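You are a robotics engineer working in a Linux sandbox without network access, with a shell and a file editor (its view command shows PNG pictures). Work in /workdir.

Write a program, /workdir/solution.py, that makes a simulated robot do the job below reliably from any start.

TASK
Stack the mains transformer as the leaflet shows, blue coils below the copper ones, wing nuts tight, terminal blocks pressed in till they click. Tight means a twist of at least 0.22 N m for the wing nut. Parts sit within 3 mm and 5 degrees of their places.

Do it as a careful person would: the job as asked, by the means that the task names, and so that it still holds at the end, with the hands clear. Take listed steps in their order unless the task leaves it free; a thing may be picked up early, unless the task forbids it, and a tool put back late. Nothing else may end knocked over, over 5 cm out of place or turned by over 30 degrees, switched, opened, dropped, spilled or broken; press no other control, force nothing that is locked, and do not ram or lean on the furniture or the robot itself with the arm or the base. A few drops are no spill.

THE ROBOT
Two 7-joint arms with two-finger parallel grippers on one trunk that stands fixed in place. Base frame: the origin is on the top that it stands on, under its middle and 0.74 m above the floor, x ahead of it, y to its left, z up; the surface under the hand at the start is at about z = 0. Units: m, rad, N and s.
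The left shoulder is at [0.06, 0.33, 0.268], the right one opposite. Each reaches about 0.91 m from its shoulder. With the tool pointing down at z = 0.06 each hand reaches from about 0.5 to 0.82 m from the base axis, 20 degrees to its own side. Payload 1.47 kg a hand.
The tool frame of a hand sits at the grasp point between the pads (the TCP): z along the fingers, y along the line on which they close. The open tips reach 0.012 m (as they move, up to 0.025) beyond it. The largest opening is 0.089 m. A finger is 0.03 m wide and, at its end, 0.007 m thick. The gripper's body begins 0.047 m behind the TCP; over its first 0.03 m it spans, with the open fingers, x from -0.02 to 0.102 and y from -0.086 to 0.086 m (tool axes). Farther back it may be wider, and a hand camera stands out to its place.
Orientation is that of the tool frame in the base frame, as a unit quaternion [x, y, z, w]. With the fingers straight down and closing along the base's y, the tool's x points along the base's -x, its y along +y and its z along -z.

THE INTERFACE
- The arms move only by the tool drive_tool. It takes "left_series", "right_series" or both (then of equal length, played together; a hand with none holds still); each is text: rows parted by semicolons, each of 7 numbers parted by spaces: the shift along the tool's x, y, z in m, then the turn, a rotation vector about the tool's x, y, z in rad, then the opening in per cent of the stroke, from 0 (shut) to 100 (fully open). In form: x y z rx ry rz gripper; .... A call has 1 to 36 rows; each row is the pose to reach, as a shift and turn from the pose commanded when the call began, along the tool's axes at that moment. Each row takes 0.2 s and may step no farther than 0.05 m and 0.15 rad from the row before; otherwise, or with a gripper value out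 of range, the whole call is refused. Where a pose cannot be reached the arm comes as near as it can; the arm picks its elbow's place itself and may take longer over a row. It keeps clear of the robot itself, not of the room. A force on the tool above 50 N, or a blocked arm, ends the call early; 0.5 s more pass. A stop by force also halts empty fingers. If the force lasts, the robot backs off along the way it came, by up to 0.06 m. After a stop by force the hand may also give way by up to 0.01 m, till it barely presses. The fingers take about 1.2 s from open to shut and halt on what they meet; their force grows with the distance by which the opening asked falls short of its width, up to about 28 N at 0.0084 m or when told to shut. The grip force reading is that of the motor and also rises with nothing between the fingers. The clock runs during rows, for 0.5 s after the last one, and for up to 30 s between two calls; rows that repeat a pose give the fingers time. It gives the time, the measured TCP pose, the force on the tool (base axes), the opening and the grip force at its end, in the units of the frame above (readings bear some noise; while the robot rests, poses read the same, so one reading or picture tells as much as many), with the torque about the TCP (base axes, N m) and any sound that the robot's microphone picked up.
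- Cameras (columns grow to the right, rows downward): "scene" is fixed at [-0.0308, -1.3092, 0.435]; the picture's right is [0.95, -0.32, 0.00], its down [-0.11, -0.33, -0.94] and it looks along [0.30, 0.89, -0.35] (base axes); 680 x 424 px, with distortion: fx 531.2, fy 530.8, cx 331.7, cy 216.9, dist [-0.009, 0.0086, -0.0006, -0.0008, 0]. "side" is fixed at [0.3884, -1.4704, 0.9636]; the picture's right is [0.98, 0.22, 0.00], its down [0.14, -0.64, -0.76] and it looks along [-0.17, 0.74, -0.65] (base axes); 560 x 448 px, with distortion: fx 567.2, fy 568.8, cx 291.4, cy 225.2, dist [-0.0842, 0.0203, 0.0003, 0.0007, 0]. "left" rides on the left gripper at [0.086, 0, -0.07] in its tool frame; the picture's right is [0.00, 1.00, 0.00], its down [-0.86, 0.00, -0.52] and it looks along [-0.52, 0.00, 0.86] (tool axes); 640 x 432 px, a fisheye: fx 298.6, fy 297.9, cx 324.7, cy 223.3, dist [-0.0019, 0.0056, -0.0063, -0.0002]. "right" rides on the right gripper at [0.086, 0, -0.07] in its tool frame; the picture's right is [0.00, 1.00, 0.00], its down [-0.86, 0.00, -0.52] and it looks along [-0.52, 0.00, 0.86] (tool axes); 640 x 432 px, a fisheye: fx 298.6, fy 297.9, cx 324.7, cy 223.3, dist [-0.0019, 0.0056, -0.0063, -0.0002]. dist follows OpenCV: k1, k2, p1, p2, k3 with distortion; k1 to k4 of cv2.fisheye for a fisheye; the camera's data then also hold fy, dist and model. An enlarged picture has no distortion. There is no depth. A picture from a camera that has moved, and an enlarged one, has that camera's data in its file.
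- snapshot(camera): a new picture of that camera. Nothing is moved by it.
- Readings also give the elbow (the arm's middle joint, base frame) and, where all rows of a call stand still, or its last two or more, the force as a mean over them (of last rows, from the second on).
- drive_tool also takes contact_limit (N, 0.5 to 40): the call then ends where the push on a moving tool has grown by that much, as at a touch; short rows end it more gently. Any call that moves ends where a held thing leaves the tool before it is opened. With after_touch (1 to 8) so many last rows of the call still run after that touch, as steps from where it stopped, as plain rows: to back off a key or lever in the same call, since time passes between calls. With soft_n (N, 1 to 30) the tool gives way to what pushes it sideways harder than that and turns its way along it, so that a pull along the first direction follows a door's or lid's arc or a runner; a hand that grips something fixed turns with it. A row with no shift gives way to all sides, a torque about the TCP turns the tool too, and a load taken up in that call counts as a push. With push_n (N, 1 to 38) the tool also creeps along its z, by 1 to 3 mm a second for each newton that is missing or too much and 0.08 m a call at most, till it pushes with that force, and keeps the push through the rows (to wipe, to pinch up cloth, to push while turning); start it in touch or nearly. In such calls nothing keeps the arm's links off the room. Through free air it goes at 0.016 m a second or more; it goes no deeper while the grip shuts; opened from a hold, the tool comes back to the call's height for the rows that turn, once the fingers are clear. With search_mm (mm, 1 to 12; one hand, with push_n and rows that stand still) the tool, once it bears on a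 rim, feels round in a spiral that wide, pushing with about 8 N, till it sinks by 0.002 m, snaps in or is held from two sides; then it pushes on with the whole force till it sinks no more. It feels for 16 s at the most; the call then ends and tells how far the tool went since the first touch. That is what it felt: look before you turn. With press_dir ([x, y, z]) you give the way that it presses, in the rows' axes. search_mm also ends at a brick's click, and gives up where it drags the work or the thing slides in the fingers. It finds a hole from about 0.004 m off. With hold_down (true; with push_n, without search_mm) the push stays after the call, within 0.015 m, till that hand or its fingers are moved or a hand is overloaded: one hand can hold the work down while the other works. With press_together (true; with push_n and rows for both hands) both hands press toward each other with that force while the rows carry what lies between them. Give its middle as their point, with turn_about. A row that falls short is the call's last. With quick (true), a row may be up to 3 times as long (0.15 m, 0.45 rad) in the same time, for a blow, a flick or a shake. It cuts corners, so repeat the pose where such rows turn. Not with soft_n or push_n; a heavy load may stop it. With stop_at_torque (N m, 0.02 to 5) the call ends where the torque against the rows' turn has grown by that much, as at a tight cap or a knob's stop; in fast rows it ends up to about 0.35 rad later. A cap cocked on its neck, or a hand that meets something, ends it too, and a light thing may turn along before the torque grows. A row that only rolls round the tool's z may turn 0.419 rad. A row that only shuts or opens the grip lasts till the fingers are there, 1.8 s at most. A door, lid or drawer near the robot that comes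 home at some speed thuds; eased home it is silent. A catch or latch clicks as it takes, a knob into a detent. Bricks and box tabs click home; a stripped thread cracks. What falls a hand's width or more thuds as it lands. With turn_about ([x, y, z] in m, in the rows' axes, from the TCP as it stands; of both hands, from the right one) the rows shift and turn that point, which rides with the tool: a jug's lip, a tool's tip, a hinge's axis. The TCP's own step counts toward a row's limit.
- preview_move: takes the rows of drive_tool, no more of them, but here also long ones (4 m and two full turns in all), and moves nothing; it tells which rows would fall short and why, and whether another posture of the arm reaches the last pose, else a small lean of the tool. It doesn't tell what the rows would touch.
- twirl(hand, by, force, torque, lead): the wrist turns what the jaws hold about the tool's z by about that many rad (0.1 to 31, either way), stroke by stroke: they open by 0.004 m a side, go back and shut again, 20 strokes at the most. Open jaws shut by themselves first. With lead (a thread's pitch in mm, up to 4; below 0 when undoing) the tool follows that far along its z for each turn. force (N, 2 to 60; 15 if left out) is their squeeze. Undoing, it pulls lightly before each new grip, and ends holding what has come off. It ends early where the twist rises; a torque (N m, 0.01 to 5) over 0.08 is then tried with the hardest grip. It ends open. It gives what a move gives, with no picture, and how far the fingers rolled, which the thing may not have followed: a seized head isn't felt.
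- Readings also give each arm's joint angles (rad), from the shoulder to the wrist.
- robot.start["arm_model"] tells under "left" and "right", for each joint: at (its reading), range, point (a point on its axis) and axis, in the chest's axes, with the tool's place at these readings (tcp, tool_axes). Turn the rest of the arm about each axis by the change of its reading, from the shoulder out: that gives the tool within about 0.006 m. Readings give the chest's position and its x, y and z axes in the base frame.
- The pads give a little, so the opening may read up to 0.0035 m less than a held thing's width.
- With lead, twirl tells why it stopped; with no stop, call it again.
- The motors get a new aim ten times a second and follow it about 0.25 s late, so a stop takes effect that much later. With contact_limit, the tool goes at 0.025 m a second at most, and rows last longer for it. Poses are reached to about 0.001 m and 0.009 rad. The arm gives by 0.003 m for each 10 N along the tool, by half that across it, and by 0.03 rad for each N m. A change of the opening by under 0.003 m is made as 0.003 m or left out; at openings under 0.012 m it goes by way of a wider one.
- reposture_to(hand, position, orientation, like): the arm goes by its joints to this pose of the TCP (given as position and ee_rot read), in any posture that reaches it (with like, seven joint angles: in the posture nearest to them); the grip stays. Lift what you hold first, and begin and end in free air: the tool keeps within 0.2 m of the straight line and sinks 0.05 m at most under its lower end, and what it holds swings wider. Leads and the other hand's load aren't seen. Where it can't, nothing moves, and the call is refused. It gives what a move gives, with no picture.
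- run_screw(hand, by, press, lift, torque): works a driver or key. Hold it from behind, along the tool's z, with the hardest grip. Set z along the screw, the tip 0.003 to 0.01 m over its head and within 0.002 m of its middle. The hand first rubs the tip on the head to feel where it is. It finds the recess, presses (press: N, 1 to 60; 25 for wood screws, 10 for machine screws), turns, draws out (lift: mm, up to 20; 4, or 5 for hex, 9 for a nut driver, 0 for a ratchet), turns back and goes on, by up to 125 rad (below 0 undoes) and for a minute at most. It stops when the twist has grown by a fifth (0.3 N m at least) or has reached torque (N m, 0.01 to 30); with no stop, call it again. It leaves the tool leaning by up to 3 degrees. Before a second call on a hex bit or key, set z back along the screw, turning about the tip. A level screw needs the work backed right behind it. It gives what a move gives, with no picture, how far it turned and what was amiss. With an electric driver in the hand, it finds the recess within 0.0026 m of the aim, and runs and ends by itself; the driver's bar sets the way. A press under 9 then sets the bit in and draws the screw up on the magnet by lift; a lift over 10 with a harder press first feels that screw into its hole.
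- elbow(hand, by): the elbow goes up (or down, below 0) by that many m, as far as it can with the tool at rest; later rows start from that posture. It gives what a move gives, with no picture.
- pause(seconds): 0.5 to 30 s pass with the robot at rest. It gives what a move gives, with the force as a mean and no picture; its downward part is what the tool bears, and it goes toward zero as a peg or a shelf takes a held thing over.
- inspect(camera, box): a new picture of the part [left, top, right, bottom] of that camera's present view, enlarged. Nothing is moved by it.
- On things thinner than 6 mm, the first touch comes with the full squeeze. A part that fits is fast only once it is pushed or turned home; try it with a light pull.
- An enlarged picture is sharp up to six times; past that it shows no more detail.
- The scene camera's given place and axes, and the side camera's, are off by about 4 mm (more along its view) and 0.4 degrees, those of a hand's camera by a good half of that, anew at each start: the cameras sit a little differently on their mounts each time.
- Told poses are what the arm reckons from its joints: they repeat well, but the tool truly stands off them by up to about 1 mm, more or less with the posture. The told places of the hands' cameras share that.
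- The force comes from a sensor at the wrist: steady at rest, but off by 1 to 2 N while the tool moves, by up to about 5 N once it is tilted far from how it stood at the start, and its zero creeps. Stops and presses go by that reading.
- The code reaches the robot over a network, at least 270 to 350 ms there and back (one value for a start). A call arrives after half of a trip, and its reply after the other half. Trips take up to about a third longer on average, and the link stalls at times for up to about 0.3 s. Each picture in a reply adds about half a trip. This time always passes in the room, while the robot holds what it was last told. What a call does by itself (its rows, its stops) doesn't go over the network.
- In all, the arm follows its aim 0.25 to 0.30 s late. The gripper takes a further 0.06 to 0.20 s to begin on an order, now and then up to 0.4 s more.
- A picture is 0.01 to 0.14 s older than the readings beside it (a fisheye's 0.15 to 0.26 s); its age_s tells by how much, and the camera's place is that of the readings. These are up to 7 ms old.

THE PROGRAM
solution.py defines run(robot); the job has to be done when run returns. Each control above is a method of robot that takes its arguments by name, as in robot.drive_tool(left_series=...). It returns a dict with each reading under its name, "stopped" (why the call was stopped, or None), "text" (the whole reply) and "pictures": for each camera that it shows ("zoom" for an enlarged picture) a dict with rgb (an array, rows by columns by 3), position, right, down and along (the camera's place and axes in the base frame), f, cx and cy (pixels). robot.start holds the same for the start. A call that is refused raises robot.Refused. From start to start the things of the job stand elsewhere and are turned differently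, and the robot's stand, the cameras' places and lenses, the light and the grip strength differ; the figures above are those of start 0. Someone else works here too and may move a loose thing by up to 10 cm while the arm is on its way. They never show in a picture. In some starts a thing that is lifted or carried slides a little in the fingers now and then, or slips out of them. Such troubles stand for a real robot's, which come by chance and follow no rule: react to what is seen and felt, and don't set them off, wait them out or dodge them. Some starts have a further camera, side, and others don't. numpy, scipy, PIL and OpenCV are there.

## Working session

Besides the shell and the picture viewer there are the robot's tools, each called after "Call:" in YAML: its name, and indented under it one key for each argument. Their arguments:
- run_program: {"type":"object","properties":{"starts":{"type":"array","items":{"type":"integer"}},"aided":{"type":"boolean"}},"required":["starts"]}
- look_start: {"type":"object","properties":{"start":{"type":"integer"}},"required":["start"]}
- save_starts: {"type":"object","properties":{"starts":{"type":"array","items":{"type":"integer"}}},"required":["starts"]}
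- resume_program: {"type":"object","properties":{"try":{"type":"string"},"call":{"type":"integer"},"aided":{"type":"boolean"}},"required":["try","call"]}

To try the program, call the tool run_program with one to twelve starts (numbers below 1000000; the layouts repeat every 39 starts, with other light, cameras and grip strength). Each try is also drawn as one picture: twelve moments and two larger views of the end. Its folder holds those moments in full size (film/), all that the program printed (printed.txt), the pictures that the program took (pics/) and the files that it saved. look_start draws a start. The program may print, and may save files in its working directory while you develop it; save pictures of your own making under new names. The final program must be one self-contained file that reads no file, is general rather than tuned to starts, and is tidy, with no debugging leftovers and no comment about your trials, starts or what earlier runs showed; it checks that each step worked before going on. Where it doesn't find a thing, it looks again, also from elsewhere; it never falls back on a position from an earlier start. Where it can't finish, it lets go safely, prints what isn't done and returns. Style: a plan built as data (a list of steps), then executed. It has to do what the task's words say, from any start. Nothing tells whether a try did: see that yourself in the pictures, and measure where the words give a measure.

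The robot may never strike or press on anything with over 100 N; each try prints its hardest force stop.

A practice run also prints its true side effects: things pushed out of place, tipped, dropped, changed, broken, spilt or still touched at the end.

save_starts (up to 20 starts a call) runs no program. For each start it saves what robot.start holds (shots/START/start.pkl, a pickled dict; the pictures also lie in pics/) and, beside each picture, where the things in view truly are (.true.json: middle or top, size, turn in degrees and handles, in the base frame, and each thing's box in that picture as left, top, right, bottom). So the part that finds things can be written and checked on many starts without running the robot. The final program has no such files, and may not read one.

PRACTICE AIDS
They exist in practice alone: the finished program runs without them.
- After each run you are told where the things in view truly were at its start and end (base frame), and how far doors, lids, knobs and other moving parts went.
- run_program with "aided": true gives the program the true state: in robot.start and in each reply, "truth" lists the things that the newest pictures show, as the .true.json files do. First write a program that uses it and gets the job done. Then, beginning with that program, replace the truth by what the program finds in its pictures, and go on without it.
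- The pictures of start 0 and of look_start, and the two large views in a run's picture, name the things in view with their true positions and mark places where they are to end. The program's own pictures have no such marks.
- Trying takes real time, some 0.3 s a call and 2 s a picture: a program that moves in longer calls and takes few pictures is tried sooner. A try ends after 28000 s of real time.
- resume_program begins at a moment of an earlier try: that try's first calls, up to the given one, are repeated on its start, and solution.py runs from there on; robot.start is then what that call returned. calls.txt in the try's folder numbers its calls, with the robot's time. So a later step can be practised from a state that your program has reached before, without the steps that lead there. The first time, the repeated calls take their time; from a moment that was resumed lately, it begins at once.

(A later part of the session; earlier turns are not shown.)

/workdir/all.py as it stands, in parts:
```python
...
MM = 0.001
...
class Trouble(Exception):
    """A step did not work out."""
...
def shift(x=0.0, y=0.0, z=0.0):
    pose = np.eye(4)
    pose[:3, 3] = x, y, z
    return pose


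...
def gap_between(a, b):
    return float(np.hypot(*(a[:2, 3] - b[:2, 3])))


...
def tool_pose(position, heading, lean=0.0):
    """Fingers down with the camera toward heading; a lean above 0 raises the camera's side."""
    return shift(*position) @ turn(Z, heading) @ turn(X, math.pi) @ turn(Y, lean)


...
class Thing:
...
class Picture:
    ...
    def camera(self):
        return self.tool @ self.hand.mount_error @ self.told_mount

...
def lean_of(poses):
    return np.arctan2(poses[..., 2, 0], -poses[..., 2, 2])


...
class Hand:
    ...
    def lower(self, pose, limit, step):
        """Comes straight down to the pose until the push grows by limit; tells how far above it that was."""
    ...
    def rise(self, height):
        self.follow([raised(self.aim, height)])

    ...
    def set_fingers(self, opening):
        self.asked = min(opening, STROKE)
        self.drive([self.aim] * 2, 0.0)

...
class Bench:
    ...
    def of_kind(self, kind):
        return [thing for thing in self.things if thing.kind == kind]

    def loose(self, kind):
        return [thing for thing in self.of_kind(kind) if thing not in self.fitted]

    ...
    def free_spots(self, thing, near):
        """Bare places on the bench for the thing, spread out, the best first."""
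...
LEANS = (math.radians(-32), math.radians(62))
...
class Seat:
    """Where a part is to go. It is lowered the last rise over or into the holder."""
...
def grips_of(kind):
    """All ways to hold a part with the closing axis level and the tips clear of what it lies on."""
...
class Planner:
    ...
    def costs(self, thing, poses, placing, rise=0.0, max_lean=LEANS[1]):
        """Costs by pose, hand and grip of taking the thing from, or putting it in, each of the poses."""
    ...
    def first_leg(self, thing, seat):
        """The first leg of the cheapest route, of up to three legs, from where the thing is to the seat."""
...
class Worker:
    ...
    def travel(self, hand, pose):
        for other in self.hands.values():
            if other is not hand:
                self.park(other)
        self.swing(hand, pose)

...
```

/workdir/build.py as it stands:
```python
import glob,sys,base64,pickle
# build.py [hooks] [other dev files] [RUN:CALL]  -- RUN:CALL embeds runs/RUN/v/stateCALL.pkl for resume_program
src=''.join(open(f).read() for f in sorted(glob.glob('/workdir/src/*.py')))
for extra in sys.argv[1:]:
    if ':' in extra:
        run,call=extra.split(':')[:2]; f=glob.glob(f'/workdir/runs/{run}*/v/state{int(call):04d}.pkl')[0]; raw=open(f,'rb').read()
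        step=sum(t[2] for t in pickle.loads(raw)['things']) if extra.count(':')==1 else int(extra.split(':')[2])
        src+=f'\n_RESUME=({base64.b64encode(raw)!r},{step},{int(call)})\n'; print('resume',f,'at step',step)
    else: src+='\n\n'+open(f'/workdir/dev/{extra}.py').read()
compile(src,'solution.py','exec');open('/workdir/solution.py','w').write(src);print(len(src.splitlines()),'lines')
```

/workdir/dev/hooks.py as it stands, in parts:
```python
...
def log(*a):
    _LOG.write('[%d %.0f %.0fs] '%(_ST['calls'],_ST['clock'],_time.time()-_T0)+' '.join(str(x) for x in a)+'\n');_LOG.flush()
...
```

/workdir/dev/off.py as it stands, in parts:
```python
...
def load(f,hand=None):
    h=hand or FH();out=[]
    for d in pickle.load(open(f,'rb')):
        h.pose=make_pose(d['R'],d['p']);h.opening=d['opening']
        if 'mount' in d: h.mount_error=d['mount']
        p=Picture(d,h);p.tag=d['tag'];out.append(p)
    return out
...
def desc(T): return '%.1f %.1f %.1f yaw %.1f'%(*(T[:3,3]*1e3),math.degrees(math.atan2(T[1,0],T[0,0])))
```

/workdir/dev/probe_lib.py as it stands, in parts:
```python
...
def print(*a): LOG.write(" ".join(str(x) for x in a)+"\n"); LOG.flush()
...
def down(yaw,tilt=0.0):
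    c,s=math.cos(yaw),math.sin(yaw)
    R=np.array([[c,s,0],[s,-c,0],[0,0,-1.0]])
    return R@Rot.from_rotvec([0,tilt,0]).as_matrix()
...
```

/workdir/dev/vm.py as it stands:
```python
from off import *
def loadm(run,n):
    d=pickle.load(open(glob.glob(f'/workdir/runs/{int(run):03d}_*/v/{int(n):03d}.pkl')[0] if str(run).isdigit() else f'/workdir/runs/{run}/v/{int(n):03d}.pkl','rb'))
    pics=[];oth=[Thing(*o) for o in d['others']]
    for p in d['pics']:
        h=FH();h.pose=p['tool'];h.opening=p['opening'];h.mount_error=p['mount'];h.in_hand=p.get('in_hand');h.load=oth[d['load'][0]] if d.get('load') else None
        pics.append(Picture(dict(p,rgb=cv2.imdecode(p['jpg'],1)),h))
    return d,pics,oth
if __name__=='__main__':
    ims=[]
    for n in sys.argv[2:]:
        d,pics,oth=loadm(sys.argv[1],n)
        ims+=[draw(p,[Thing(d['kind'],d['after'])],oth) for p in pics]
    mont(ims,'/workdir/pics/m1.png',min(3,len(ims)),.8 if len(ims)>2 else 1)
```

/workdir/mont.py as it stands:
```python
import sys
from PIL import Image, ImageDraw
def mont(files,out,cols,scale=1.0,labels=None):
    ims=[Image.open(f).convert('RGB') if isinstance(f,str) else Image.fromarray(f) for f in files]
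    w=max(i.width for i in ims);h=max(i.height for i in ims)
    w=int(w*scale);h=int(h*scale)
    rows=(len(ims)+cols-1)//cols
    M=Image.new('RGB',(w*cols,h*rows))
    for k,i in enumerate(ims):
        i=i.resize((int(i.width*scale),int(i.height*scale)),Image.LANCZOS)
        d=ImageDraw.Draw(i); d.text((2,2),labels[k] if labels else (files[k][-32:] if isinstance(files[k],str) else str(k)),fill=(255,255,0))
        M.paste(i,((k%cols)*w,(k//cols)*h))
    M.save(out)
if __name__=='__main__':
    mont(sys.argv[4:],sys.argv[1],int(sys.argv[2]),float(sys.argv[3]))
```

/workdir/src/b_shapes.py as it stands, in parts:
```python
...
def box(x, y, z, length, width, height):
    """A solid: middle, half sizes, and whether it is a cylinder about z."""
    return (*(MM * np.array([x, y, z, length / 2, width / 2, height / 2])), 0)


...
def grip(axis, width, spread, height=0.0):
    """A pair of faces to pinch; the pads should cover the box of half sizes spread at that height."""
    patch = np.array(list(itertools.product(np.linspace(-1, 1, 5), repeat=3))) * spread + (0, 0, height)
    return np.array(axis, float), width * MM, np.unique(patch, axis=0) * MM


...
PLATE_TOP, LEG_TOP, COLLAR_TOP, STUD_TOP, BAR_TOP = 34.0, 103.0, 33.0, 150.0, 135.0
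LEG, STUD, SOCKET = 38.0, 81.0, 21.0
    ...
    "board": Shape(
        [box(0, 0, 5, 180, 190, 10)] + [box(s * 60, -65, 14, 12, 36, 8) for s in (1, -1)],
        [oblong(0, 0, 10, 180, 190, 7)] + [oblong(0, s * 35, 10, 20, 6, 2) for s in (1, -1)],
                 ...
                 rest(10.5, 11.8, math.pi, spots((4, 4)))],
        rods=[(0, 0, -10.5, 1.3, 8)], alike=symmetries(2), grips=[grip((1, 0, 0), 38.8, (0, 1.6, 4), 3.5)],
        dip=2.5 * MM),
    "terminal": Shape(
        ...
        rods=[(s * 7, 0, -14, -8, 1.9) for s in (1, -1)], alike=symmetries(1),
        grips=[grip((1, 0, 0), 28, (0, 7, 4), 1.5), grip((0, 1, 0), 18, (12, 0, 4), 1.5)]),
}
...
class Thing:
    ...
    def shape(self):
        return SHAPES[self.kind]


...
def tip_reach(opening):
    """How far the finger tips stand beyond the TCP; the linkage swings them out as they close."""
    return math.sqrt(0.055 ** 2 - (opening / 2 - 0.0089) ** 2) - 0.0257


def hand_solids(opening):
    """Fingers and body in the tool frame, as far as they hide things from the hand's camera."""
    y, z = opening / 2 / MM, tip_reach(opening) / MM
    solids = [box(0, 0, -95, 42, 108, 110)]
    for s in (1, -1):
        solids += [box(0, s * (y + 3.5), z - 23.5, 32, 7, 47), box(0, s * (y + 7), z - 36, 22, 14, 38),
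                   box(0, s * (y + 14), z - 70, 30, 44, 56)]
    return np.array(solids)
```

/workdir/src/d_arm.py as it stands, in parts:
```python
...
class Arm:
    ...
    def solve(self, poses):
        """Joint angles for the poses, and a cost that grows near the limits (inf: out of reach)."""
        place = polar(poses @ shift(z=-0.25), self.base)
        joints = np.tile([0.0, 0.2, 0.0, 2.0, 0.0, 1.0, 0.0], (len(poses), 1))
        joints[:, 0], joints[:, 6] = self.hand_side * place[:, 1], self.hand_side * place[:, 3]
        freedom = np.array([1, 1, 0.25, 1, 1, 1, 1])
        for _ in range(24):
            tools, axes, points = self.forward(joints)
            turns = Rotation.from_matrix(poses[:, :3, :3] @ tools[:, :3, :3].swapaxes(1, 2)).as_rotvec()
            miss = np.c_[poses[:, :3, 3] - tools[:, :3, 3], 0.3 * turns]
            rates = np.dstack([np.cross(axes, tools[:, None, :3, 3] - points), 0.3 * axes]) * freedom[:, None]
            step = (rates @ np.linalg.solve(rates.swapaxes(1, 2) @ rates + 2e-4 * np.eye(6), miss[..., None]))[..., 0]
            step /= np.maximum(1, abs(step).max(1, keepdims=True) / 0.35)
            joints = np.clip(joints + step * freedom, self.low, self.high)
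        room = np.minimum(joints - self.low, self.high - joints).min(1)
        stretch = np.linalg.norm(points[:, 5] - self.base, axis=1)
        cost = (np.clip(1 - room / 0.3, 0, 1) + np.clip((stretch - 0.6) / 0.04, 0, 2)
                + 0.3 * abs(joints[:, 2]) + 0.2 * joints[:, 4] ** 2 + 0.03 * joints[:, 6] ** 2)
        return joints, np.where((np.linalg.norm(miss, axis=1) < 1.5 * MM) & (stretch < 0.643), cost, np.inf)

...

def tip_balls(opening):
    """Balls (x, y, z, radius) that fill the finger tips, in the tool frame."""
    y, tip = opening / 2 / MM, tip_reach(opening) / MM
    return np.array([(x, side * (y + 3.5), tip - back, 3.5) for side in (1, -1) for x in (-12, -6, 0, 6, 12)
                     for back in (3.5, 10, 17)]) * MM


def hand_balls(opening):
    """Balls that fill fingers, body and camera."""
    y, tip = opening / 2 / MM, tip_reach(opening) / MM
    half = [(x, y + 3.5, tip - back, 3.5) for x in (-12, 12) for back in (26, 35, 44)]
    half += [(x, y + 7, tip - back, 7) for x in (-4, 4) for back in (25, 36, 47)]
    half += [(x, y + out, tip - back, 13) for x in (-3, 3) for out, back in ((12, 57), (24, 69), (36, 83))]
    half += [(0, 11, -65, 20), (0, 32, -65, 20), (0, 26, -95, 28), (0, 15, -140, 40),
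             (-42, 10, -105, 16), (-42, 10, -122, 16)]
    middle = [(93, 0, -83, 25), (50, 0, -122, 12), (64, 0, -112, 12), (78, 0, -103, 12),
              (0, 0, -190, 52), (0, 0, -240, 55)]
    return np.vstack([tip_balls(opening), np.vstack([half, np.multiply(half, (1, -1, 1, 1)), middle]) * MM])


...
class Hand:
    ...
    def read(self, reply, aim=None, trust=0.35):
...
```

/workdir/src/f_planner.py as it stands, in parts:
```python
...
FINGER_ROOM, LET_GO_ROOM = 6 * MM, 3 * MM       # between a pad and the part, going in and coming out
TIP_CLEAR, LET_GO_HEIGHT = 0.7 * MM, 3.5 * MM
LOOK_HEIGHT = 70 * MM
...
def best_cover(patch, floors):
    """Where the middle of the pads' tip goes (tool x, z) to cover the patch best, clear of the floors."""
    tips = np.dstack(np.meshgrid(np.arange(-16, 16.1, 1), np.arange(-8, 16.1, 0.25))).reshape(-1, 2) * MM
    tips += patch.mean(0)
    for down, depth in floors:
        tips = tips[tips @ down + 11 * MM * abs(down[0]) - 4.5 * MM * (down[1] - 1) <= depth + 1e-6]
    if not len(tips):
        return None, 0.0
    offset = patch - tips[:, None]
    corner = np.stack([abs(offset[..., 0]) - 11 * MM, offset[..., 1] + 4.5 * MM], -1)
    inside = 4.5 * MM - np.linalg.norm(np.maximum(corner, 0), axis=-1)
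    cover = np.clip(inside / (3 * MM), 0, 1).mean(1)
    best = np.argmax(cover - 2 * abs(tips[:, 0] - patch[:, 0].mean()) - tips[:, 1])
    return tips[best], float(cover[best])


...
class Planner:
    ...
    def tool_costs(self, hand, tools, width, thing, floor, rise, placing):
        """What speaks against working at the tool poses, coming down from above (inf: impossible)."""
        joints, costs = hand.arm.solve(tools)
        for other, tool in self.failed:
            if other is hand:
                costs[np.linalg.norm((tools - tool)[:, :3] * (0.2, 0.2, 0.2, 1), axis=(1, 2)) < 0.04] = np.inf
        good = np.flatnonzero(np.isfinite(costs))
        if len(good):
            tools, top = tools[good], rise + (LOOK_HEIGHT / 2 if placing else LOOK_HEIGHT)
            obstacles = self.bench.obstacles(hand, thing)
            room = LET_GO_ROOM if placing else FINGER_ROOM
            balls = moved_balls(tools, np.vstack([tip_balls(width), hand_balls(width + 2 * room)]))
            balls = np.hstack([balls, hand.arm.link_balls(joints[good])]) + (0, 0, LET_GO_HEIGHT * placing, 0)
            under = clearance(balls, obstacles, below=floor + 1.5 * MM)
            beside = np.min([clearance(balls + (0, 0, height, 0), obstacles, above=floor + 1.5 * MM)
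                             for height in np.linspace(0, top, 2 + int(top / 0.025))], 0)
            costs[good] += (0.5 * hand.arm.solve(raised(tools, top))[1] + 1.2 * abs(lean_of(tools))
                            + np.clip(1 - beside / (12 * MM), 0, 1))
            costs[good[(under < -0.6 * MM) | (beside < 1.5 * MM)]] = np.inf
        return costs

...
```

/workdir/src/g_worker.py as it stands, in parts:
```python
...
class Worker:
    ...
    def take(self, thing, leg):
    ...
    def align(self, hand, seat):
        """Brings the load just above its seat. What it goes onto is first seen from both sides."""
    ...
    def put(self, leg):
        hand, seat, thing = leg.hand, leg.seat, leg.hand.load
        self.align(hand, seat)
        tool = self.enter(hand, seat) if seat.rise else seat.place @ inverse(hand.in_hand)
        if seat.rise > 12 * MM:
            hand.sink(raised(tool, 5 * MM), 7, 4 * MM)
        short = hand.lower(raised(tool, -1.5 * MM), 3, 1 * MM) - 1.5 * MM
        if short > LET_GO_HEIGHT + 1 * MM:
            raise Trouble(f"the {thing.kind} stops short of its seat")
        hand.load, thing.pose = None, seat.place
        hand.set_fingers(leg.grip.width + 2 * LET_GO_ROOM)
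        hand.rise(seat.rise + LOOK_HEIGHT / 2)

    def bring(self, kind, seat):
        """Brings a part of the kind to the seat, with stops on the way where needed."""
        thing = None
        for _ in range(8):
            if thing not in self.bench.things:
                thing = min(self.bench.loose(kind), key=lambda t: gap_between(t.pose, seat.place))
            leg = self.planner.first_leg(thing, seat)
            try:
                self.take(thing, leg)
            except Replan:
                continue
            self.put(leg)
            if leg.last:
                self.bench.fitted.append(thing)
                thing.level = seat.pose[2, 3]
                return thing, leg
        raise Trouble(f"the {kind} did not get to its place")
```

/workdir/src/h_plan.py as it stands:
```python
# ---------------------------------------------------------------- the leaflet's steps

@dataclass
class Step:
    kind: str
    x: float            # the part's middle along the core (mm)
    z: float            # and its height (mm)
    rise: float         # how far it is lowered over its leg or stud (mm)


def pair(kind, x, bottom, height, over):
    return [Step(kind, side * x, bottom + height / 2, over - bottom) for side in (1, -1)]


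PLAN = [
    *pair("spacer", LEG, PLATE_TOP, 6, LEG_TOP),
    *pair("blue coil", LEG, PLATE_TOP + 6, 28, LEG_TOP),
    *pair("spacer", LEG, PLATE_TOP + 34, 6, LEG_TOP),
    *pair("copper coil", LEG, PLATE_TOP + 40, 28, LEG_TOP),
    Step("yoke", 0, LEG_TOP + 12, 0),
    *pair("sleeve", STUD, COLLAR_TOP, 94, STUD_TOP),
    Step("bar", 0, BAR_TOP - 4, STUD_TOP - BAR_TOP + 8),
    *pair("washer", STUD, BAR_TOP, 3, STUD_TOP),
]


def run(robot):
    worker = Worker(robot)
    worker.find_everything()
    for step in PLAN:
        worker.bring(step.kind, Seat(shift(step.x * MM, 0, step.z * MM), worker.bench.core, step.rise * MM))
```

View /workdir/pics/m1.png

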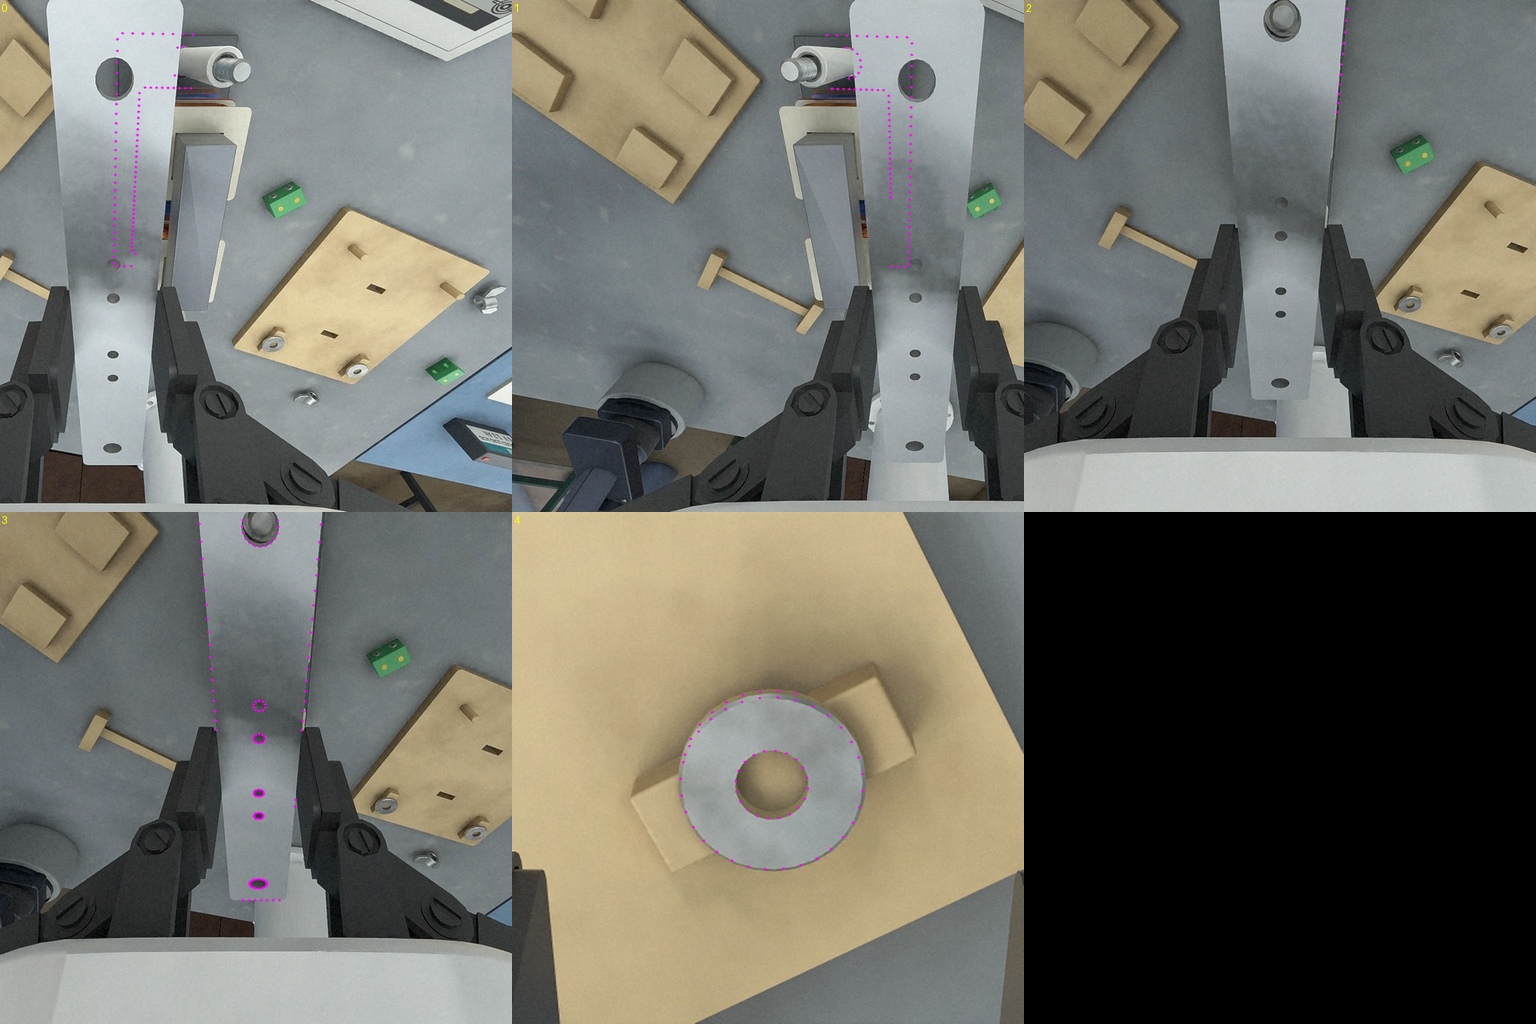

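```bash
cd /workdir/dev; cat > ps.py <<'E'
from off import *
class FR:
    class Refused(Exception): pass
    def __init__(s,st): s.start=st
def world(run,call,start=None):
    d=glob.glob(f'/workdir/runs/{int(run):03d}_*')[0]
    st=pickle.load(open(f'{d}/v/state{call:04d}.pkl','rb'))
    s0=pickle.load(open(f'/workdir/shots/{int(d.split("start")[1])%39 if int(d.split("start")[1])%39<20 else 0}/start.pkl','rb')); s0.update(st.get('start',{}))
    w=Worker(FR(s0));b=w.bench;b.things=[]
    for k,p,f,x in st['things']:
        t=Thing(k,p);vars(t).update(x);b.things.append(t)
        if f:b.fitted.append(t)
    b.core=b.of_kind('core')[0];b.area=st['area'];b.room.pose=st['room']
    return w
def tool(T): return '(%.1f %.1f %.1f h%.0f l%.0f)'%(*(T[:3,3]*1e3),math.degrees(math.atan2(T[0,1],-T[1,1])),math.degrees(lean_of(T)))
E
cat > t8.py <<'E'
from ps import *
w=world(15,370);b=w.bench;t=b.loose('washer')[0];print(desc(t.pose),[desc(x.pose) for x in b.of_kind('board')])
c=w.planner.costs(t,[t.pose],False)[0];G=grips_of('washer')
for i in np.argsort(c[0])[:14]: print(tool(t.pose@G[i].tool),round(G[i].cost,2),c[:,i])
print()
for i,g in enumerate(G):
    T=t.pose@g.tool
    if abs(lean_of(T))<.1 and abs(math.atan2(T[0,1],-T[1,1]))<.3: print(tool(T),round(g.cost,2),c[:,i])
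E
python3 t8.py
```

```text
240.4 -485.7 19.5 yaw -0.0 ['307.1 -429.2 0.0 yaw -92.5']
(238.9 -484.2 46.4 h-45 l-15) 0.17 [0.59  inf]
(238.6 -484.7 46.4 h-30 l-15) 0.17 [0.6 inf]
(238.4 -485.2 46.4 h-15 l-15) 0.17 [0.66  inf]
(243.3 -488.6 46.6 h-45 l-30) 0.28 [0.77  inf]
(244.0 -487.7 46.6 h-30 l-30) 0.28 [0.77  inf]
(244.4 -486.8 46.6 h-15 l-30) 0.28 [0.78  inf]
(238.3 -485.7 46.4 h-0 l-15) 0.17 [0.79  inf]
(244.5 -485.7 46.6 h-0 l-30) 0.28 [0.8 inf]
(244.4 -484.7 46.6 h15 l-30) 0.28 [0.83  inf]
(244.0 -483.7 46.6 h30 l-30) 0.28 [0.91  inf]
(238.4 -486.3 46.4 h15 l-15) 0.17 [0.98  inf]
(238.3 -485.7 46.4 h180 l15) 0.17 [1.11  inf]
(244.0 -483.7 46.6 h-150 l30) 0.28 [1.21  inf]
(238.6 -486.8 46.4 h30 l-15) 0.17 [1.22  inf]

(240.4 -485.7 44.2 h-15 l0) 0.0 [1.81  inf]
(240.4 -485.7 48.0 h-15 l0) 1.75 [2.57  inf]
(240.4 -485.7 44.2 h-0 l0) 0.0 [1.82  inf]
(240.4 -485.7 48.0 h-0 l0) 1.75 [2.58  inf]
(240.4 -485.7 44.2 h15 l0) 0.0 [1.84  inf]
(240.4 -485.7 48.0 h15 l0) 1.75 [2.6 inf]
```

```bash
cd /workdir && python3 - <<'E'
p='src/b_shapes.py';s=open(p).read()
s=s.replace("[box(s * 60, -65, 14, 12, 36, 8) for s in (1, -1)]","[box(s * 60, -65, 14, 17, 41, 8) for s in (1, -1)]")
open(p,'w').write(s)
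p='src/d_arm.py';s=open(p).read()
s=s.replace("cost = (np.clip(1 - room / 0.3, 0, 1)","cost = (0.6 * np.clip(1 - room / 0.3, 0, 1)")
open(p,'w').write(s)
p='src/g_worker.py';s=open(p).read()
old=s[s.index("    def bring(self, kind, seat):"):]
new='''    def screw(self, leg):
        hand, seat = leg.hand, leg.seat
        self.align(hand, seat)

    def plug(self, leg):
        self.put(leg)

    def bring(self, kind, seat, finish):
        """Brings a part of the kind to the seat, with stops on the way where needed."""
        thing = None
        for _ in range(8):
            if thing not in self.bench.things:
                thing = min(self.bench.loose(kind), key=lambda t: gap_between(t.pose, seat.place))
            leg = self.planner.first_leg(thing, seat)
            try:
                self.take(thing, leg)
            except Replan:
                continue
            (finish if leg.last else Worker.put)(self, leg)
            if leg.last:
                self.bench.fitted.append(thing)
                thing.level = seat.pose[2, 3]
                return thing, leg
        raise Trouble(f"the {kind} did not get to its place")


'''
s=s.replace(old,new)
open(p,'w').write(s)
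p='src/h_plan.py';s=open(p).read()
s=s.replace('''    rise: float         # how far it is lowered over its leg or stud (mm)
''','''    rise: float         # how far it is lowered over its leg or stud (mm)
    finish: callable = Worker.put
    holder: str = "core"
    max_lean: float = LEANS[1]
''')
s=s.replace('''STUD_TOP),
]''','''STUD_TOP),
    *(Step("nut", side * STUD, STUD_TOP + 10.5, 0, Worker.screw, max_lean=0) for side in (1, -1)),
    *(Step("terminal", side * SOCKET, 4 + 8, 7, Worker.plug, "bar", 0) for side in (1, -1)),
]''')
s=s.replace('''        worker.bring(step.kind, Seat(shift(step.x * MM, 0, step.z * MM), worker.bench.core, step.rise * MM))''','''        seat = Seat(shift(step.x * MM, 0, step.z * MM), worker.bench.of_kind(step.holder)[0], step.rise * MM, step.max_lean)
        worker.bring(step.kind, seat, step.finish)''')
open(p,'w').write(s)
E
cat > dev/x1.py <<'E'
PLAN[:]=PLAN[:15]
E
python3 build.py hooks x1 015:370
```

```text
resume /workdir/runs/015_start1/v/state0370.pkl at step 13
1631 lines
```

Call:
resume_program:
  try: "015_start1"
  call: 370
  aided: true

```text
start 1: the program ran to its end; ended at 795 s after 35 calls; force stops 0; side effects: none; picture: runs/016_start1/film.png
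truly, at the start (base frame, m): transformer core middle [0.382, -0.173, 0.075], turned -160.0 degrees; iron yoke middle [0.438, 0.223, 0.012], turned -134.0 degrees; clamp bar middle [0.215, -0.109, 0.016], turned -106.0 degrees; fibre spacer middle [0.371, 0.069, 0.02], turned -116.0 degrees; primary coil middle [0.208, 0.094, 0.014], turned 59.0 degrees; fibre spacer middle [0.333, -0.006, 0.02], turned -116.0 degrees; secondary coil middle [0.561, -0.399, 0.014], turned 38.0 degrees; stud sleeve middle [0.375, -0.37, 0.057], turned -92.0 degrees; steel washer middle [0.245, -0.365, 0.02], turned -92.0 degrees; fibre spacer middle [0.446, 0.032, 0.02], turned -116.0 degrees; primary coil middle [0.229, 0.246, 0.014], turned -28.0 degrees; fibre spacer middle [0.409, -0.043, 0.02], turned -116.0 degrees; secondary coil middle [0.147, -0.559, 0.014], turned 138.0 degrees; stud sleeve middle [0.37, -0.49, 0.057], turned -92.0 degrees; steel washer middle [0.24, -0.485, 0.02], turned -92.0 degrees; wing nut middle [0.161, -0.481, 0.008], turned -95.0 degrees
truly, at the end (base frame, m): transformer core middle [0.382, -0.173, 0.075], turned -160.0 degrees; iron yoke middle [0.382, -0.173, 0.116], turned -160.0 degrees; clamp bar middle [0.382, -0.174, 0.132], turned 20.0 degrees; fibre spacer middle [0.346, -0.186, 0.071], turned -160.0 degrees; primary coil middle [0.417, -0.161, 0.054], turned 20.0 degrees; fibre spacer middle [0.346, -0.186, 0.037], turned 110.0 degrees; secondary coil middle [0.417, -0.16, 0.088], turned 110.0 degrees; stud sleeve middle [0.458, -0.146, 0.081], turned -50.0 degrees; steel washer middle [0.458, -0.146, 0.137], turned -56.0 degrees; fibre spacer middle [0.418, -0.161, 0.071], turned -160.0 degrees; primary coil middle [0.346,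 -0.186, 0.054], turned -70.0 degrees; fibre spacer middle [0.418, -0.16, 0.037], turned -160.0 degrees; secondary coil middle [0.345, -0.186, 0.088], turned -161.0 degrees; stud sleeve middle [0.306, -0.201, 0.081], turned -47.0 degrees; steel washer middle [0.305, -0.2, 0.137], turned -43.0 degrees; wing nut middle [0.161, -0.481, 0.008], turned -95.0 degrees
resumed with ['arm_model', 'chest axes', 'chest position', 'clock', 'pictures', 'stopped', 'text', 'truth'] []
g
    self.take(thing, leg)
    ~~~~~~~~~^^^^^^^^^^^^
  File "solution.py", line 1566, in g
    try: r=f(*a,**k)
           ~^^^^^^^^
  File "solution.py", line 1410, in take
    raise Trouble(f"the fingers did not close on the {thing.kind}")
<run_path>.Trouble: the fingers did not close on the nut
```

```bash
cd /workdir && cat runs/016_start1/log.txt | cut -c1-200 | grep -A14 "LEG nut" ; cat > dev/vl.sh <<'E'
#!/bin/bash
# overlay of the last N measures of a run
cd /workdir/dev; r=$1; n=${2:-1}; rm -f ../pics/m1.png
python3 vm.py $r $(ls ../runs/$(printf %03d $r)_*/v/[0-9]*.pkl | tail -n $n | sed 's/.*v\/0*//;s/.pkl//')
E
chmod +x dev/vl.sh; dev/vl.sh 16 1
```

```text
[396 772 79s] LEG nut (370.3 -557.5 8.0 y35.3 t0.0) right w39 (378.1 -568.5 31.4 h-55 l-30) -> (480.0 -419.1 24.0 h90 l60) stop cost 4.9 4.0s
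[398 781 81s]    . drive r 19  (378.8 -567.9 100.5 h-55 l-30) op 51.2 g0 F [0.3, 0.8, 0.4] Tz 0.07 q3 0.5 q7 0.3  
[399 781 82s]   measure#6 nut True s0.54 (370.0 -555.5 8.0 y35.9 t0.0) moved [-0.35  2.   -0.  ] 0.7deg
[400 783 83s]    . drive r 2  (377.8 -565.9 76.9 h-54 l-30) op 51.2 g0 F [0.4, 0.5, 0.6] Tz 0.06 q3 0.5 q7 0.3  
[401 787 84s]    . drive r 15 {'contact_limit': 3} (377.8 -566.8 35.8 h-54 l-30) op 51.2 g0 F [0.4, 0.7, 0.7] Tz 0.06 q3 0.5 q7 0.3  
[402 789 84s]    . drive r 6 {'contact_limit': 2} (377.6 -566.7 31.8 h-54 l-30) op 51.2 g0 F [0.4, 0.7, 0.6] Tz 0.07 q3 0.5 q7 0.3  
[403 791 85s]    . drive r 2  (378.9 -568.0 33.5 h-54 l-30) op 0.0 g20 F [0.6, 0.4, 1.1] Tz 0.06 q3 0.5 q7 0.3 stopped in row 2 (right): the held thing left the tool; the commanded pose is now the mea
[404 793 85s]    . drive r 2  (378.9 -568.0 33.4 h-54 l-30) op 50.8 g0 F [0.5, 0.8, 0.5] Tz 0.07 q3 0.5 q7 0.3  
[405 795 86s]    . drive r 3  (379.1 -567.3 103.1 h-54 l-30) op 50.8 g0 F [0.7, 0.5, 0.5] Tz 0.08 q3 0.5 q7 0.3  
[405 795 86s] TROUBLE in take : the fingers did not close on the nut
[405 795 86s] Traceback (most recent call last):
  File "solution.py", line 1623, in run
    try: _run(robot)
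         ~~~~^^^^^^^
  File "solution.py", line 1525, in run
```

View /workdir/pics/m1.png

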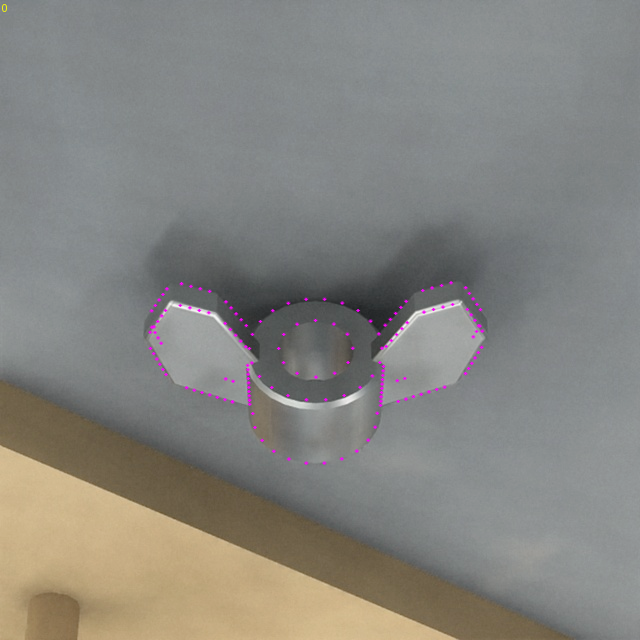

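```bash
cd /workdir; ls runs/016_start1/film | tail -n 4; ls runs | tr '\n' ' '; grep -h -E "LEG|contact's" runs/016_start1/log.txt | cut -c1-150
```

```text
08_769s.png
09_769s.png
10_795s.png
11_795s.png
002_start0 003_start3 004_start0 005_start1 006_start1 007_start0 007_start13 007_start3 007_start4 007_start6 007_start7 007_start8 007_start9 008_start1 009_start1 010_start1 011_start1 012_start1 013_start1 014_start1 015_start1 016_start1 [372 0 49s] LEG washer (240.4 -485.7 19.5 y-0.0 t0.0) right w24 (238.6 -484.7 46.4 h-30 l-15) -> (302.7 -201.7 163.2 h20 l-15) last cost 1.3 1.4s
[394 769 71s]    . drive r 8 {'contact_limit': 3} (304.0 -200.5 163.8 h20 l-15) op 22.5 g24 F [0.2, 0.3, 1.2] Tz 0.01 q3 0.9 q7 -0.3 stopped in row 7 
[396 772 79s] LEG nut (370.3 -557.5 8.0 y35.3 t0.0) right w39 (378.1 -568.5 31.4 h-55 l-30) -> (480.0 -419.1 24.0 h90 l60) stop cost 4.9 4.0s
```

```bash
cd /workdir && cat > dev/x2.py <<'E'
def _exp(w,*a):
    hand=w.hands['right']
    spot=next(w.bench.free_spots(w.bench.loose('nut')[0],np.array([0.45,-0.3])))
    x,y=spot[:2,3];log('spot',x,y)
    for op,lean in ((0.0887,0),(0.05,0),(0.039,0),(0.024,0),(0.0,0),(0.039,-30),(0.039,15),(0.039,30),(0.039,45),(0.039,60)):
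        hand.asked=op
        w.travel(hand,tool_pose((x,y,0.06),0 if lean<20 else 1.5,math.radians(lean)))
        hand.set_fingers(op)
        hand.lower(tool_pose((x,y,0.036),0 if lean<20 else 1.5,math.radians(lean)),2,3*MM)
        hand.lower(tool_pose((x,y,0.008),0 if lean<20 else 1.5,math.radians(lean)),2,0.5*MM)
        log('TOUCH',op,lean,'op %.1f z %.2f'%(hand.opening*1e3,hand.pose[2,3]*1e3),hand.force)
        hand.rise(0.03)
Worker.bring=_exp
PLAN[:]=PLAN[:15]
E
python3 build.py hooks x2 016:396
```

```text
resume /workdir/runs/016_start1/v/state0396.pkl at step 14
1644 lines
```

Call:
resume_program:
  try: "016_start1"
  call: 396
  aided: true

```text
start 1: the program ran to its end; ended at 888 s after 59 calls; force stops 0; side effects: none; picture: runs/017_start1/film.png
truly, at the start (base frame, m): transformer core middle [0.382, -0.173, 0.075], turned -160.0 degrees; iron yoke middle [0.438, 0.223, 0.012], turned -134.0 degrees; clamp bar middle [0.215, -0.109, 0.016], turned -106.0 degrees; fibre spacer middle [0.371, 0.069, 0.02], turned -116.0 degrees; primary coil middle [0.208, 0.094, 0.014], turned 59.0 degrees; fibre spacer middle [0.333, -0.006, 0.02], turned -116.0 degrees; secondary coil middle [0.561, -0.399, 0.014], turned 38.0 degrees; stud sleeve middle [0.375, -0.37, 0.057], turned -92.0 degrees; steel washer middle [0.245, -0.365, 0.02], turned -92.0 degrees; fibre spacer middle [0.446, 0.032, 0.02], turned -116.0 degrees; primary coil middle [0.229, 0.246, 0.014], turned -28.0 degrees; fibre spacer middle [0.409, -0.043, 0.02], turned -116.0 degrees; secondary coil middle [0.147, -0.559, 0.014], turned 138.0 degrees; stud sleeve middle [0.37, -0.49, 0.057], turned -92.0 degrees; steel washer middle [0.24, -0.485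, 0.02], turned -92.0 degrees; wing nut middle [0.161, -0.481, 0.008], turned -95.0 degrees
truly, at the end (base frame, m): transformer core middle [0.382, -0.173, 0.075], turned -160.0 degrees; iron yoke middle [0.382, -0.173, 0.116], turned -160.0 degrees; clamp bar middle [0.382, -0.174, 0.132], turned 20.0 degrees; fibre spacer middle [0.346, -0.186, 0.071], turned -160.0 degrees; primary coil middle [0.417, -0.161, 0.054], turned 20.0 degrees; fibre spacer middle [0.346, -0.186, 0.037], turned 110.0 degrees; secondary coil middle [0.417, -0.16, 0.088], turned 110.0 degrees; stud sleeve middle [0.458, -0.146, 0.081], turned -50.0 degrees; steel washer middle [0.458, -0.146, 0.137], turned -56.0 degrees; fibre spacer middle [0.418, -0.161, 0.071], turned -160.0 degrees; primary coil middle [0.346, -0.186, 0.054], turned -70.0 degrees; fibre spacer middle [0.418, -0.16, 0.037], turned -160.0 degrees; secondary coil middle [0.345, -0.186, 0.088], turned -161.0 degrees; stud sleeve middle [0.306, -0.201, 0.081], turned -47.0 degrees; steel washer middle [0.305, -0.2, 0.137], turned -43.0 degrees; wing nut middle [0.161, -0.481, 0.008], turned -95.0 degrees
resumed with ['arm_model', 'chest axes', 'chest position', 'clock', 'pictures', 'stopped', 'text', 'truth'] []
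```

```bash
cd /workdir && grep -E "TOUCH|spot|TROUBLE" runs/017_start1/log.txt | cut -c1-200
```

```text
[398 0 23s] spot 0.47999999999999987 -0.39572824924123295
[403 787 26s] TOUCH 0.0887 0 op 88.5 z 12.60 [0.  0.1 1.1]
[409 797 29s] TOUCH 0.05 0 op 50.5 z 22.80 [0.  0.  1.1]
[414 807 32s] TOUCH 0.039 0 op 39.5 z 24.20 [0.1 0.1 0.9]
[419 817 34s] TOUCH 0.024 0 op 24.5 z 25.30 [-0.1  0.2  1.3]
[424 827 37s] TOUCH 0.0 0 op 0.0 z 24.50 [0.  0.1 1.4]
[430 838 40s] TOUCH 0.039 -30 op 38.7 z 28.80 [0.5 0.3 1.2]
[436 850 43s] TOUCH 0.039 15 op 38.7 z 27.50 [-0.1  0.1  1. ]
[442 864 48s] TOUCH 0.039 30 op 38.7 z 28.80 [0.1 0.6 1.1]
[448 875 51s] TOUCH 0.039 45 op 38.7 z 28.10 [0.2 0.9 1.1]
[454 886 54s] TOUCH 0.039 60 op 38.7 z 25.20 [0.1 1.  1. ]
```

```bash
cd /workdir && python3 - <<'E'
p='src/b_shapes.py';s=open(p).read()
s=s.replace("(opening / 2 - 0.0089) ** 2) - 0.0257","(opening / 2 - 0.0089) ** 2) - 0.0297")
s=s.replace("y, z = opening / 2 / MM, tip_reach(opening) / MM\n    solids = [box(0, 0, -95","y, z = opening / 2 / MM, tip_reach(opening) / MM + 4\n    solids = [box(0, 0, -95")
s=s.replace("grips=[grip((1, 0, 0), 38.8, (0, 1.6, 4), 3.5)],\n        dip=2.5 * MM)","grips=[grip((1, 0, 0), 38.8, (0, 1.6, 1.5), 4.7)],\n        dip=5 * MM)")
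open(p,'w').write(s)
p='src/d_arm.py';s=open(p).read()
old=s[s.index("def tip_balls"):s.index("    half += [(0, 11, -65, 20)")]
new='''def tip_balls(opening):
    """Balls (x, y, z, radius) that fill the finger tips, in the tool frame."""
    y, tip = opening / 2 / MM, tip_reach(opening) / MM
    half = [(x, y + out, tip - 1.2, 1.2) for x in (-14.3, -7, 0, 7, 14.3) for out in (1.2, 5.8)]
    half += [(x, y + 3.5, tip - back, 3.5) for x in (-12, -4, 4, 12) for back in (6, 13)]
    return np.vstack([half, np.multiply(half, (1, -1, 1, 1))]) * MM


def hand_balls(opening):
    """Balls that fill fingers, body and camera."""
    y, tip = opening / 2 / MM, tip_reach(opening) / MM
    half = [(x, y + 3.5, tip - back, 3.5) for x in (-12, 12) for back in (22, 31, 40)]
    half += [(x, y + 7, tip - back, 7) for x in (-4, 4) for back in (21, 32, 43)]
    half += [(x, y + out, tip - back, 13) for x in (-3, 3) for out, back in ((12, 53), (24, 65), (36, 79))]
'''
s=s.replace(old,new)
open(p,'w').write(s)
p='src/f_planner.py';s=open(p).read()
old=s[s.index("    for down, depth in floors:"):s.index("    best = np.argmax(cover")]
new='''    for down, depth in floors:
        tips = tips[tips @ down + PAD_HALF_WIDTH * abs(down[0]) <= depth + 1e-6]
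    if not len(tips):
        return None, 0.0
    offset = patch - tips[:, None]
    inside = np.minimum(PAD_HALF_WIDTH - abs(offset[..., 0]), -offset[..., 1])
    cover = np.clip(inside / (3.5 * MM), 0, 1).mean(1)
'''
s=s.replace(old,new)
s=s.replace("TIP_CLEAR, LET_GO_HEIGHT = 0.7 * MM, 3.5 * MM","PAD_HALF_WIDTH, TIP_CLEAR = 15.5 * MM, 0.7 * MM")
s=s.replace("+ (0, 0, LET_GO_HEIGHT * placing, 0)","+ (0, 0, thing.shape.dip * placing, 0)")
open(p,'w').write(s)
p='src/g_worker.py';s=open(p).read()
s=s.replace("if short > LET_GO_HEIGHT + 1 * MM:","if short > thing.shape.dip + 3 * MM:")
open(p,'w').write(s)
E
cat dev/t6.py; cd dev; python3 t6.py
```

```text
from off import *
for k in SHAPES:
    if SHAPES[k].grips:
        t=time.time();g=grips_of(k);print(k,len(g),'%.1fs'%(time.time()-t))
        for side in [r.pose for r in SHAPES[k].rests]:
            seen=set()
            for x in g:
                T=side@x.tool
                if abs(T[2,1])<.01 and LEANS[0]<lean_of(T)<LEANS[1]:
                    b=moved_balls(T,hand_balls(x.width));low=(b[:,2]-b[:,3])
                    tip=T@shift(z=tip_reach(x.width));c=to_local(tip,side[:3,3])
                    seen.add((round(x.width*1e3),round(math.degrees(lean_of(T))),round(low.min()*1e3,1).item(),round(x.cost,2),round(abs(c[0])*1e3),round(c[2]*1e3,1).item()))
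            print('   ',sorted(seen))
spacer 80 0.1s
    [(50, -30, -0.9, 2.0, 2, 2.7), (50, -15, -1.2, 1.56, 1, -0.8), (50, -15, 1.0, 2.09, 2, 1.2), (50, 0, -1.5, 0.36, 0, -4.5), (50, 0, 0.7, 1.07, 0, -2.2), (50, 15, -1.2, 1.56, 1, -0.8), (50, 15, 1.0, 2.09, 2, 1.2), (50, 15, 1.0, 2.09, 2, 1.3), (50, 30, -0.9, 2.0, 2, 2.7), (50, 45, -0.9, 2.1, 4, 5.2), (50, 60, -0.9, 1.99, 9, 2.5)]
blue coil 56 0.1s
    [(50, -30, 1.3, 0.81, 3, -8.0), (50, -15, 1.1, 0.6, 0, -9.5), (50, 0, 0.7, 0.04, 0, -13.2), (50, 15, 1.1, 0.6, 0, -9.5), (50, 30, 1.3, 0.81, 3, -8.0), (50, 45, 1.2, 0.9, 6, -9.3), (50, 60, 1.2, 0.81, 7, -11.8)]
copper coil 56 0.1s
    [(50, -30, 1.3, 0.81, 3, -8.0), (50, -15, 1.1, 0.6, 0, -9.5), (50, 0, 0.7, 0.04, 0, -13.2), (50, 15, 1.1, 0.6, 0, -9.5), (50, 30, 1.3, 0.81, 3, -8.0), (50, 45, 1.2, 0.9, 6, -9.3), (50, 60, 1.2, 0.81, 7, -11.8)]
yoke 56 0.1s
    [(24, -30, 1.1, 0.92, 2, -5.2), (24, -15, 1.0, 0.52, 0, -7.5), (24, 0, 1.5, 0.0, 0, -10.5), (24, 15, 1.0, 0.52, 0, -7.5), (24, 30, 1.1, 0.92, 2, -5.3), (24, 45, 1.4, 1.06, 8, -8.2), (24, 60, 1.2, 0.89, 9, -11.3)]
bar 56 0.0s
    [(30, -30, -1.4, 1.76, 2, 1.0), (30, -30, 1.2, 2.11, 3, 3.5), (30, -15, -1.7, 1.17, 1, -2.3), (30, -15, -1.7, 1.17, 1, -2.2), (30, -15, 1.0, 1.8, 1, 0.5), (30, 0, -2.0, 0.21, 0, -6.0), (30, 0, 0.7, 0.86, 0, -3.2), (30, 15, -1.7, 1.17, 1, -2.3), (30, 15, 1.0, 1.8, 1, 0.5), (30, 30, -1.4, 1.76, 2, 1.0), (30, 30, 1.2, 2.11, 3, 3.5), (30, 45, -1.3, 1.86, 7, 0.3), (30, 45, 1.3, 2.16, 9, 2.0), (30, 60, -1.5, 1.77, 11, -4.0), (30, 60, 1.2, 2.1, 10, 3.0)]
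sleeve 528 0.9s
    [(15, -30, 1.1, 0.71, 9, -39.0), (15, -30, 1.1, 0.71, 10, -39.0), (15, -30, 69.6, 0.0, 19, 23.3), (15, -30, 69.6, 0.0, 20, 23.3), (15, -15, 71.9, 0.0, 10, 26.9), (15, 0, 75.5, 0.0, 0, 28.5), (15, 15, 71.9, 0.0, 10, 26.9), (15, 30, 1.1, 0.71, 9, -39.0), (15, 30, 69.6, 0.0, 19, 23.3), (15, 45, 1.2, 0.75, 18, -32.3), (15, 45, 68.5, 0.0, 28, 17.6), (15, 60, 1.2, 0.72, 24, -24.5), (15, 60, 68.6, 0.0, 34, 10.8)]
washer 384 0.3s
    [(24, -30, -2.5, 1.06, 11, -2.5), (24, -15, -2.6, 0.64, 10, -3.0), (24, 0, -3.0, 0.07, 0, -4.5), (24, 0, 0.7, 1.86, 0, -0.7), (24, 15, -2.6, 0.64, 10, -3.0), (24, 30, -2.5, 1.06, 11, -2.5), (24, 45, -2.4, 1.23, 12, -2.8), (24, 45, -2.4, 1.23, 12, -2.7), (24, 60, -2.5, 1.06, 13, -4.5)]
nut 72 0.1s
    [(39, -30, -4.4, 0.05, 6, -2.4), (39, -30, -4.3, 0.0, 4, -8.1), (39, -30, -4.3, 0.0, 4, -3.4), (39, -30, 1.1, 0.01, 14, -7.6), (39, -30, 1.2, 2.17, 3, 2.4), (39, -30, 1.3, 0.66, 2, -0.4), (39, -15, -1.1, 0.0, 5, -6.7), (39, -15, -1.1, 0.0, 5, -4.3), (39, -15, 1.0, 0.01, 2, -4.0), (39, -15, 1.0, 0.01, 12, -6.5), (39, 0, 2.7, 0.0, 5, -5.3), (39, 0, 2.7, 0.0, 5, -5.2), (39, 15, -1.1, 0.0, 5, -6.7), (39, 15, -1.1, 0.0, 5, -4.3), (39, 15, 1.0, 0.01, 2, -4.0), (39, 15, 1.0, 0.01, 12, -6.5), (39, 30, -4.3, 0.0, 4, -8.1), (39, 30, -4.3, 0.0, 4, -3.4), (39, 30, 1.1, 0.01, 6, -2.9), (39, 30, 1.1, 0.01, 14, -7.6), (39, 45, -4.4, 0.0, 0, -2.4), (39, 45, -4.4, 0.0, 6, -9.1), (39, 45, 1.2, 0.05, 7, -1.4), (39, 45, 1.2, 0.05, 13, -8.1), (39, 60, -4.4, 0.0, 2, -1.7), (39, 60, -4.4, 0.0, 6, -9.8), (39, 60, -4.1, 0.01, 2, -1.2), (39, 60, 1.2, 0.03, 8, -0.9), (39, 60, 1.2, 0.03, 12, -9.1), (39, 60, 1.6, 0.79, 7, 1.6)]
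    [(39, -30, -1.4, 0.03, 8, -0.9), (39, -30, 0.9, 0.0, 2, -1.7), (39, -30, 1.2, 0.79, 7, 1.6), (39, -30, 1.3, 0.01, 2, -1.2), (39, -15, 6.1, 0.0, 1, -1.0), (39, 0, 10.2, 0.0, 0, -0.3), (39, 15, 6.1, 0.0, 1, -1.0), (39, 30, 2.9, 0.0, 2, -1.7), (39, 45, 0.7, 0.0, 3, -2.4), (39, 45, 1.4, 0.0, 4, -2.4), (39, 60, -4.4, 0.66, 2, -0.4), (39, 60, -0.7, 0.0, 4, -3.4), (39, 60, 1.3, 2.17, 3, 2.4), (39, 60, 1.6, 0.05, 6, -2.4)]
terminal 40 0.0s
    [(28, -30, 1.1, 0.72, 9, -6.0), (28, -30, 1.9, 1.95, 5, 3.3), (28, -15, 1.1, 0.57, 7, -6.1), (28, -15, 1.1, 0.57, 9, -6.9), (28, 0, 0.7, 0.32, 1, -8.2), (28, 15, 1.1, 0.57, 7, -6.1), (28, 15, 1.1, 0.57, 9, -6.9), (28, 30, 1.1, 0.72, 7, -4.5), (28, 30, 1.1, 0.72, 9, -6.0), (28, 45, 1.4, 0.8, 9, -4.9), (28, 45, 1.4, 0.8, 11, -7.1), (28, 60, 1.2, 0.71, 11, -8.3), (28, 60, 1.2, 2.05, 4, 3.0)]
    [(18, -30, 1.2, 1.28, 3, -1.0), (18, -15, 1.2, 0.59, 0, -3.3), (18, 0, 2.0, 0.0, 0, -6.0), (18, 15, 1.2, 0.59, 0, -3.3), (18, 30, 1.2, 1.28, 3, -1.0), (18, 45, 1.3, 1.48, 6, -0.7), (18, 60, 1.2, 1.27, 11, -7.3), (28, -30, 1.1, 0.63, 8, -4.0), (28, -30, 1.2, 2.05, 4, 3.0), (28, -15, 1.0, 0.24, 5, -4.8), (28, 0, 2.0, 0.0, 0, -6.0), (28, 15, 1.0, 0.24, 5, -4.8), (28, 30, 1.1, 0.63, 8, -4.0), (28, 45, 1.3, 0.83, 10, -4.7), (28, 60, 1.2, 0.66, 11, -7.2), (28, 60, 1.2, 1.95, 5, 3.3)]
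```

```bash
cd /workdir && python3 - <<'E'
p='src/b_shapes.py';s=open(p).read()
s=s.replace("grips=[grip((1, 0, 0), 28, (0, 7, 4), 1.5), grip((0, 1, 0), 18, (12, 0, 4), 1.5)]),","grips=[grip((1, 0, 0), 28, (0, 7, 5), 1.5), grip((0, 1, 0), 18, (12, 0, 4), 1.5)], dip=2.5 * MM),")
open(p,'w').write(s)
E
python3 build.py hooks x1 016:396
```

```text
resume /workdir/runs/016_start1/v/state0396.pkl at step 14
1631 lines
```

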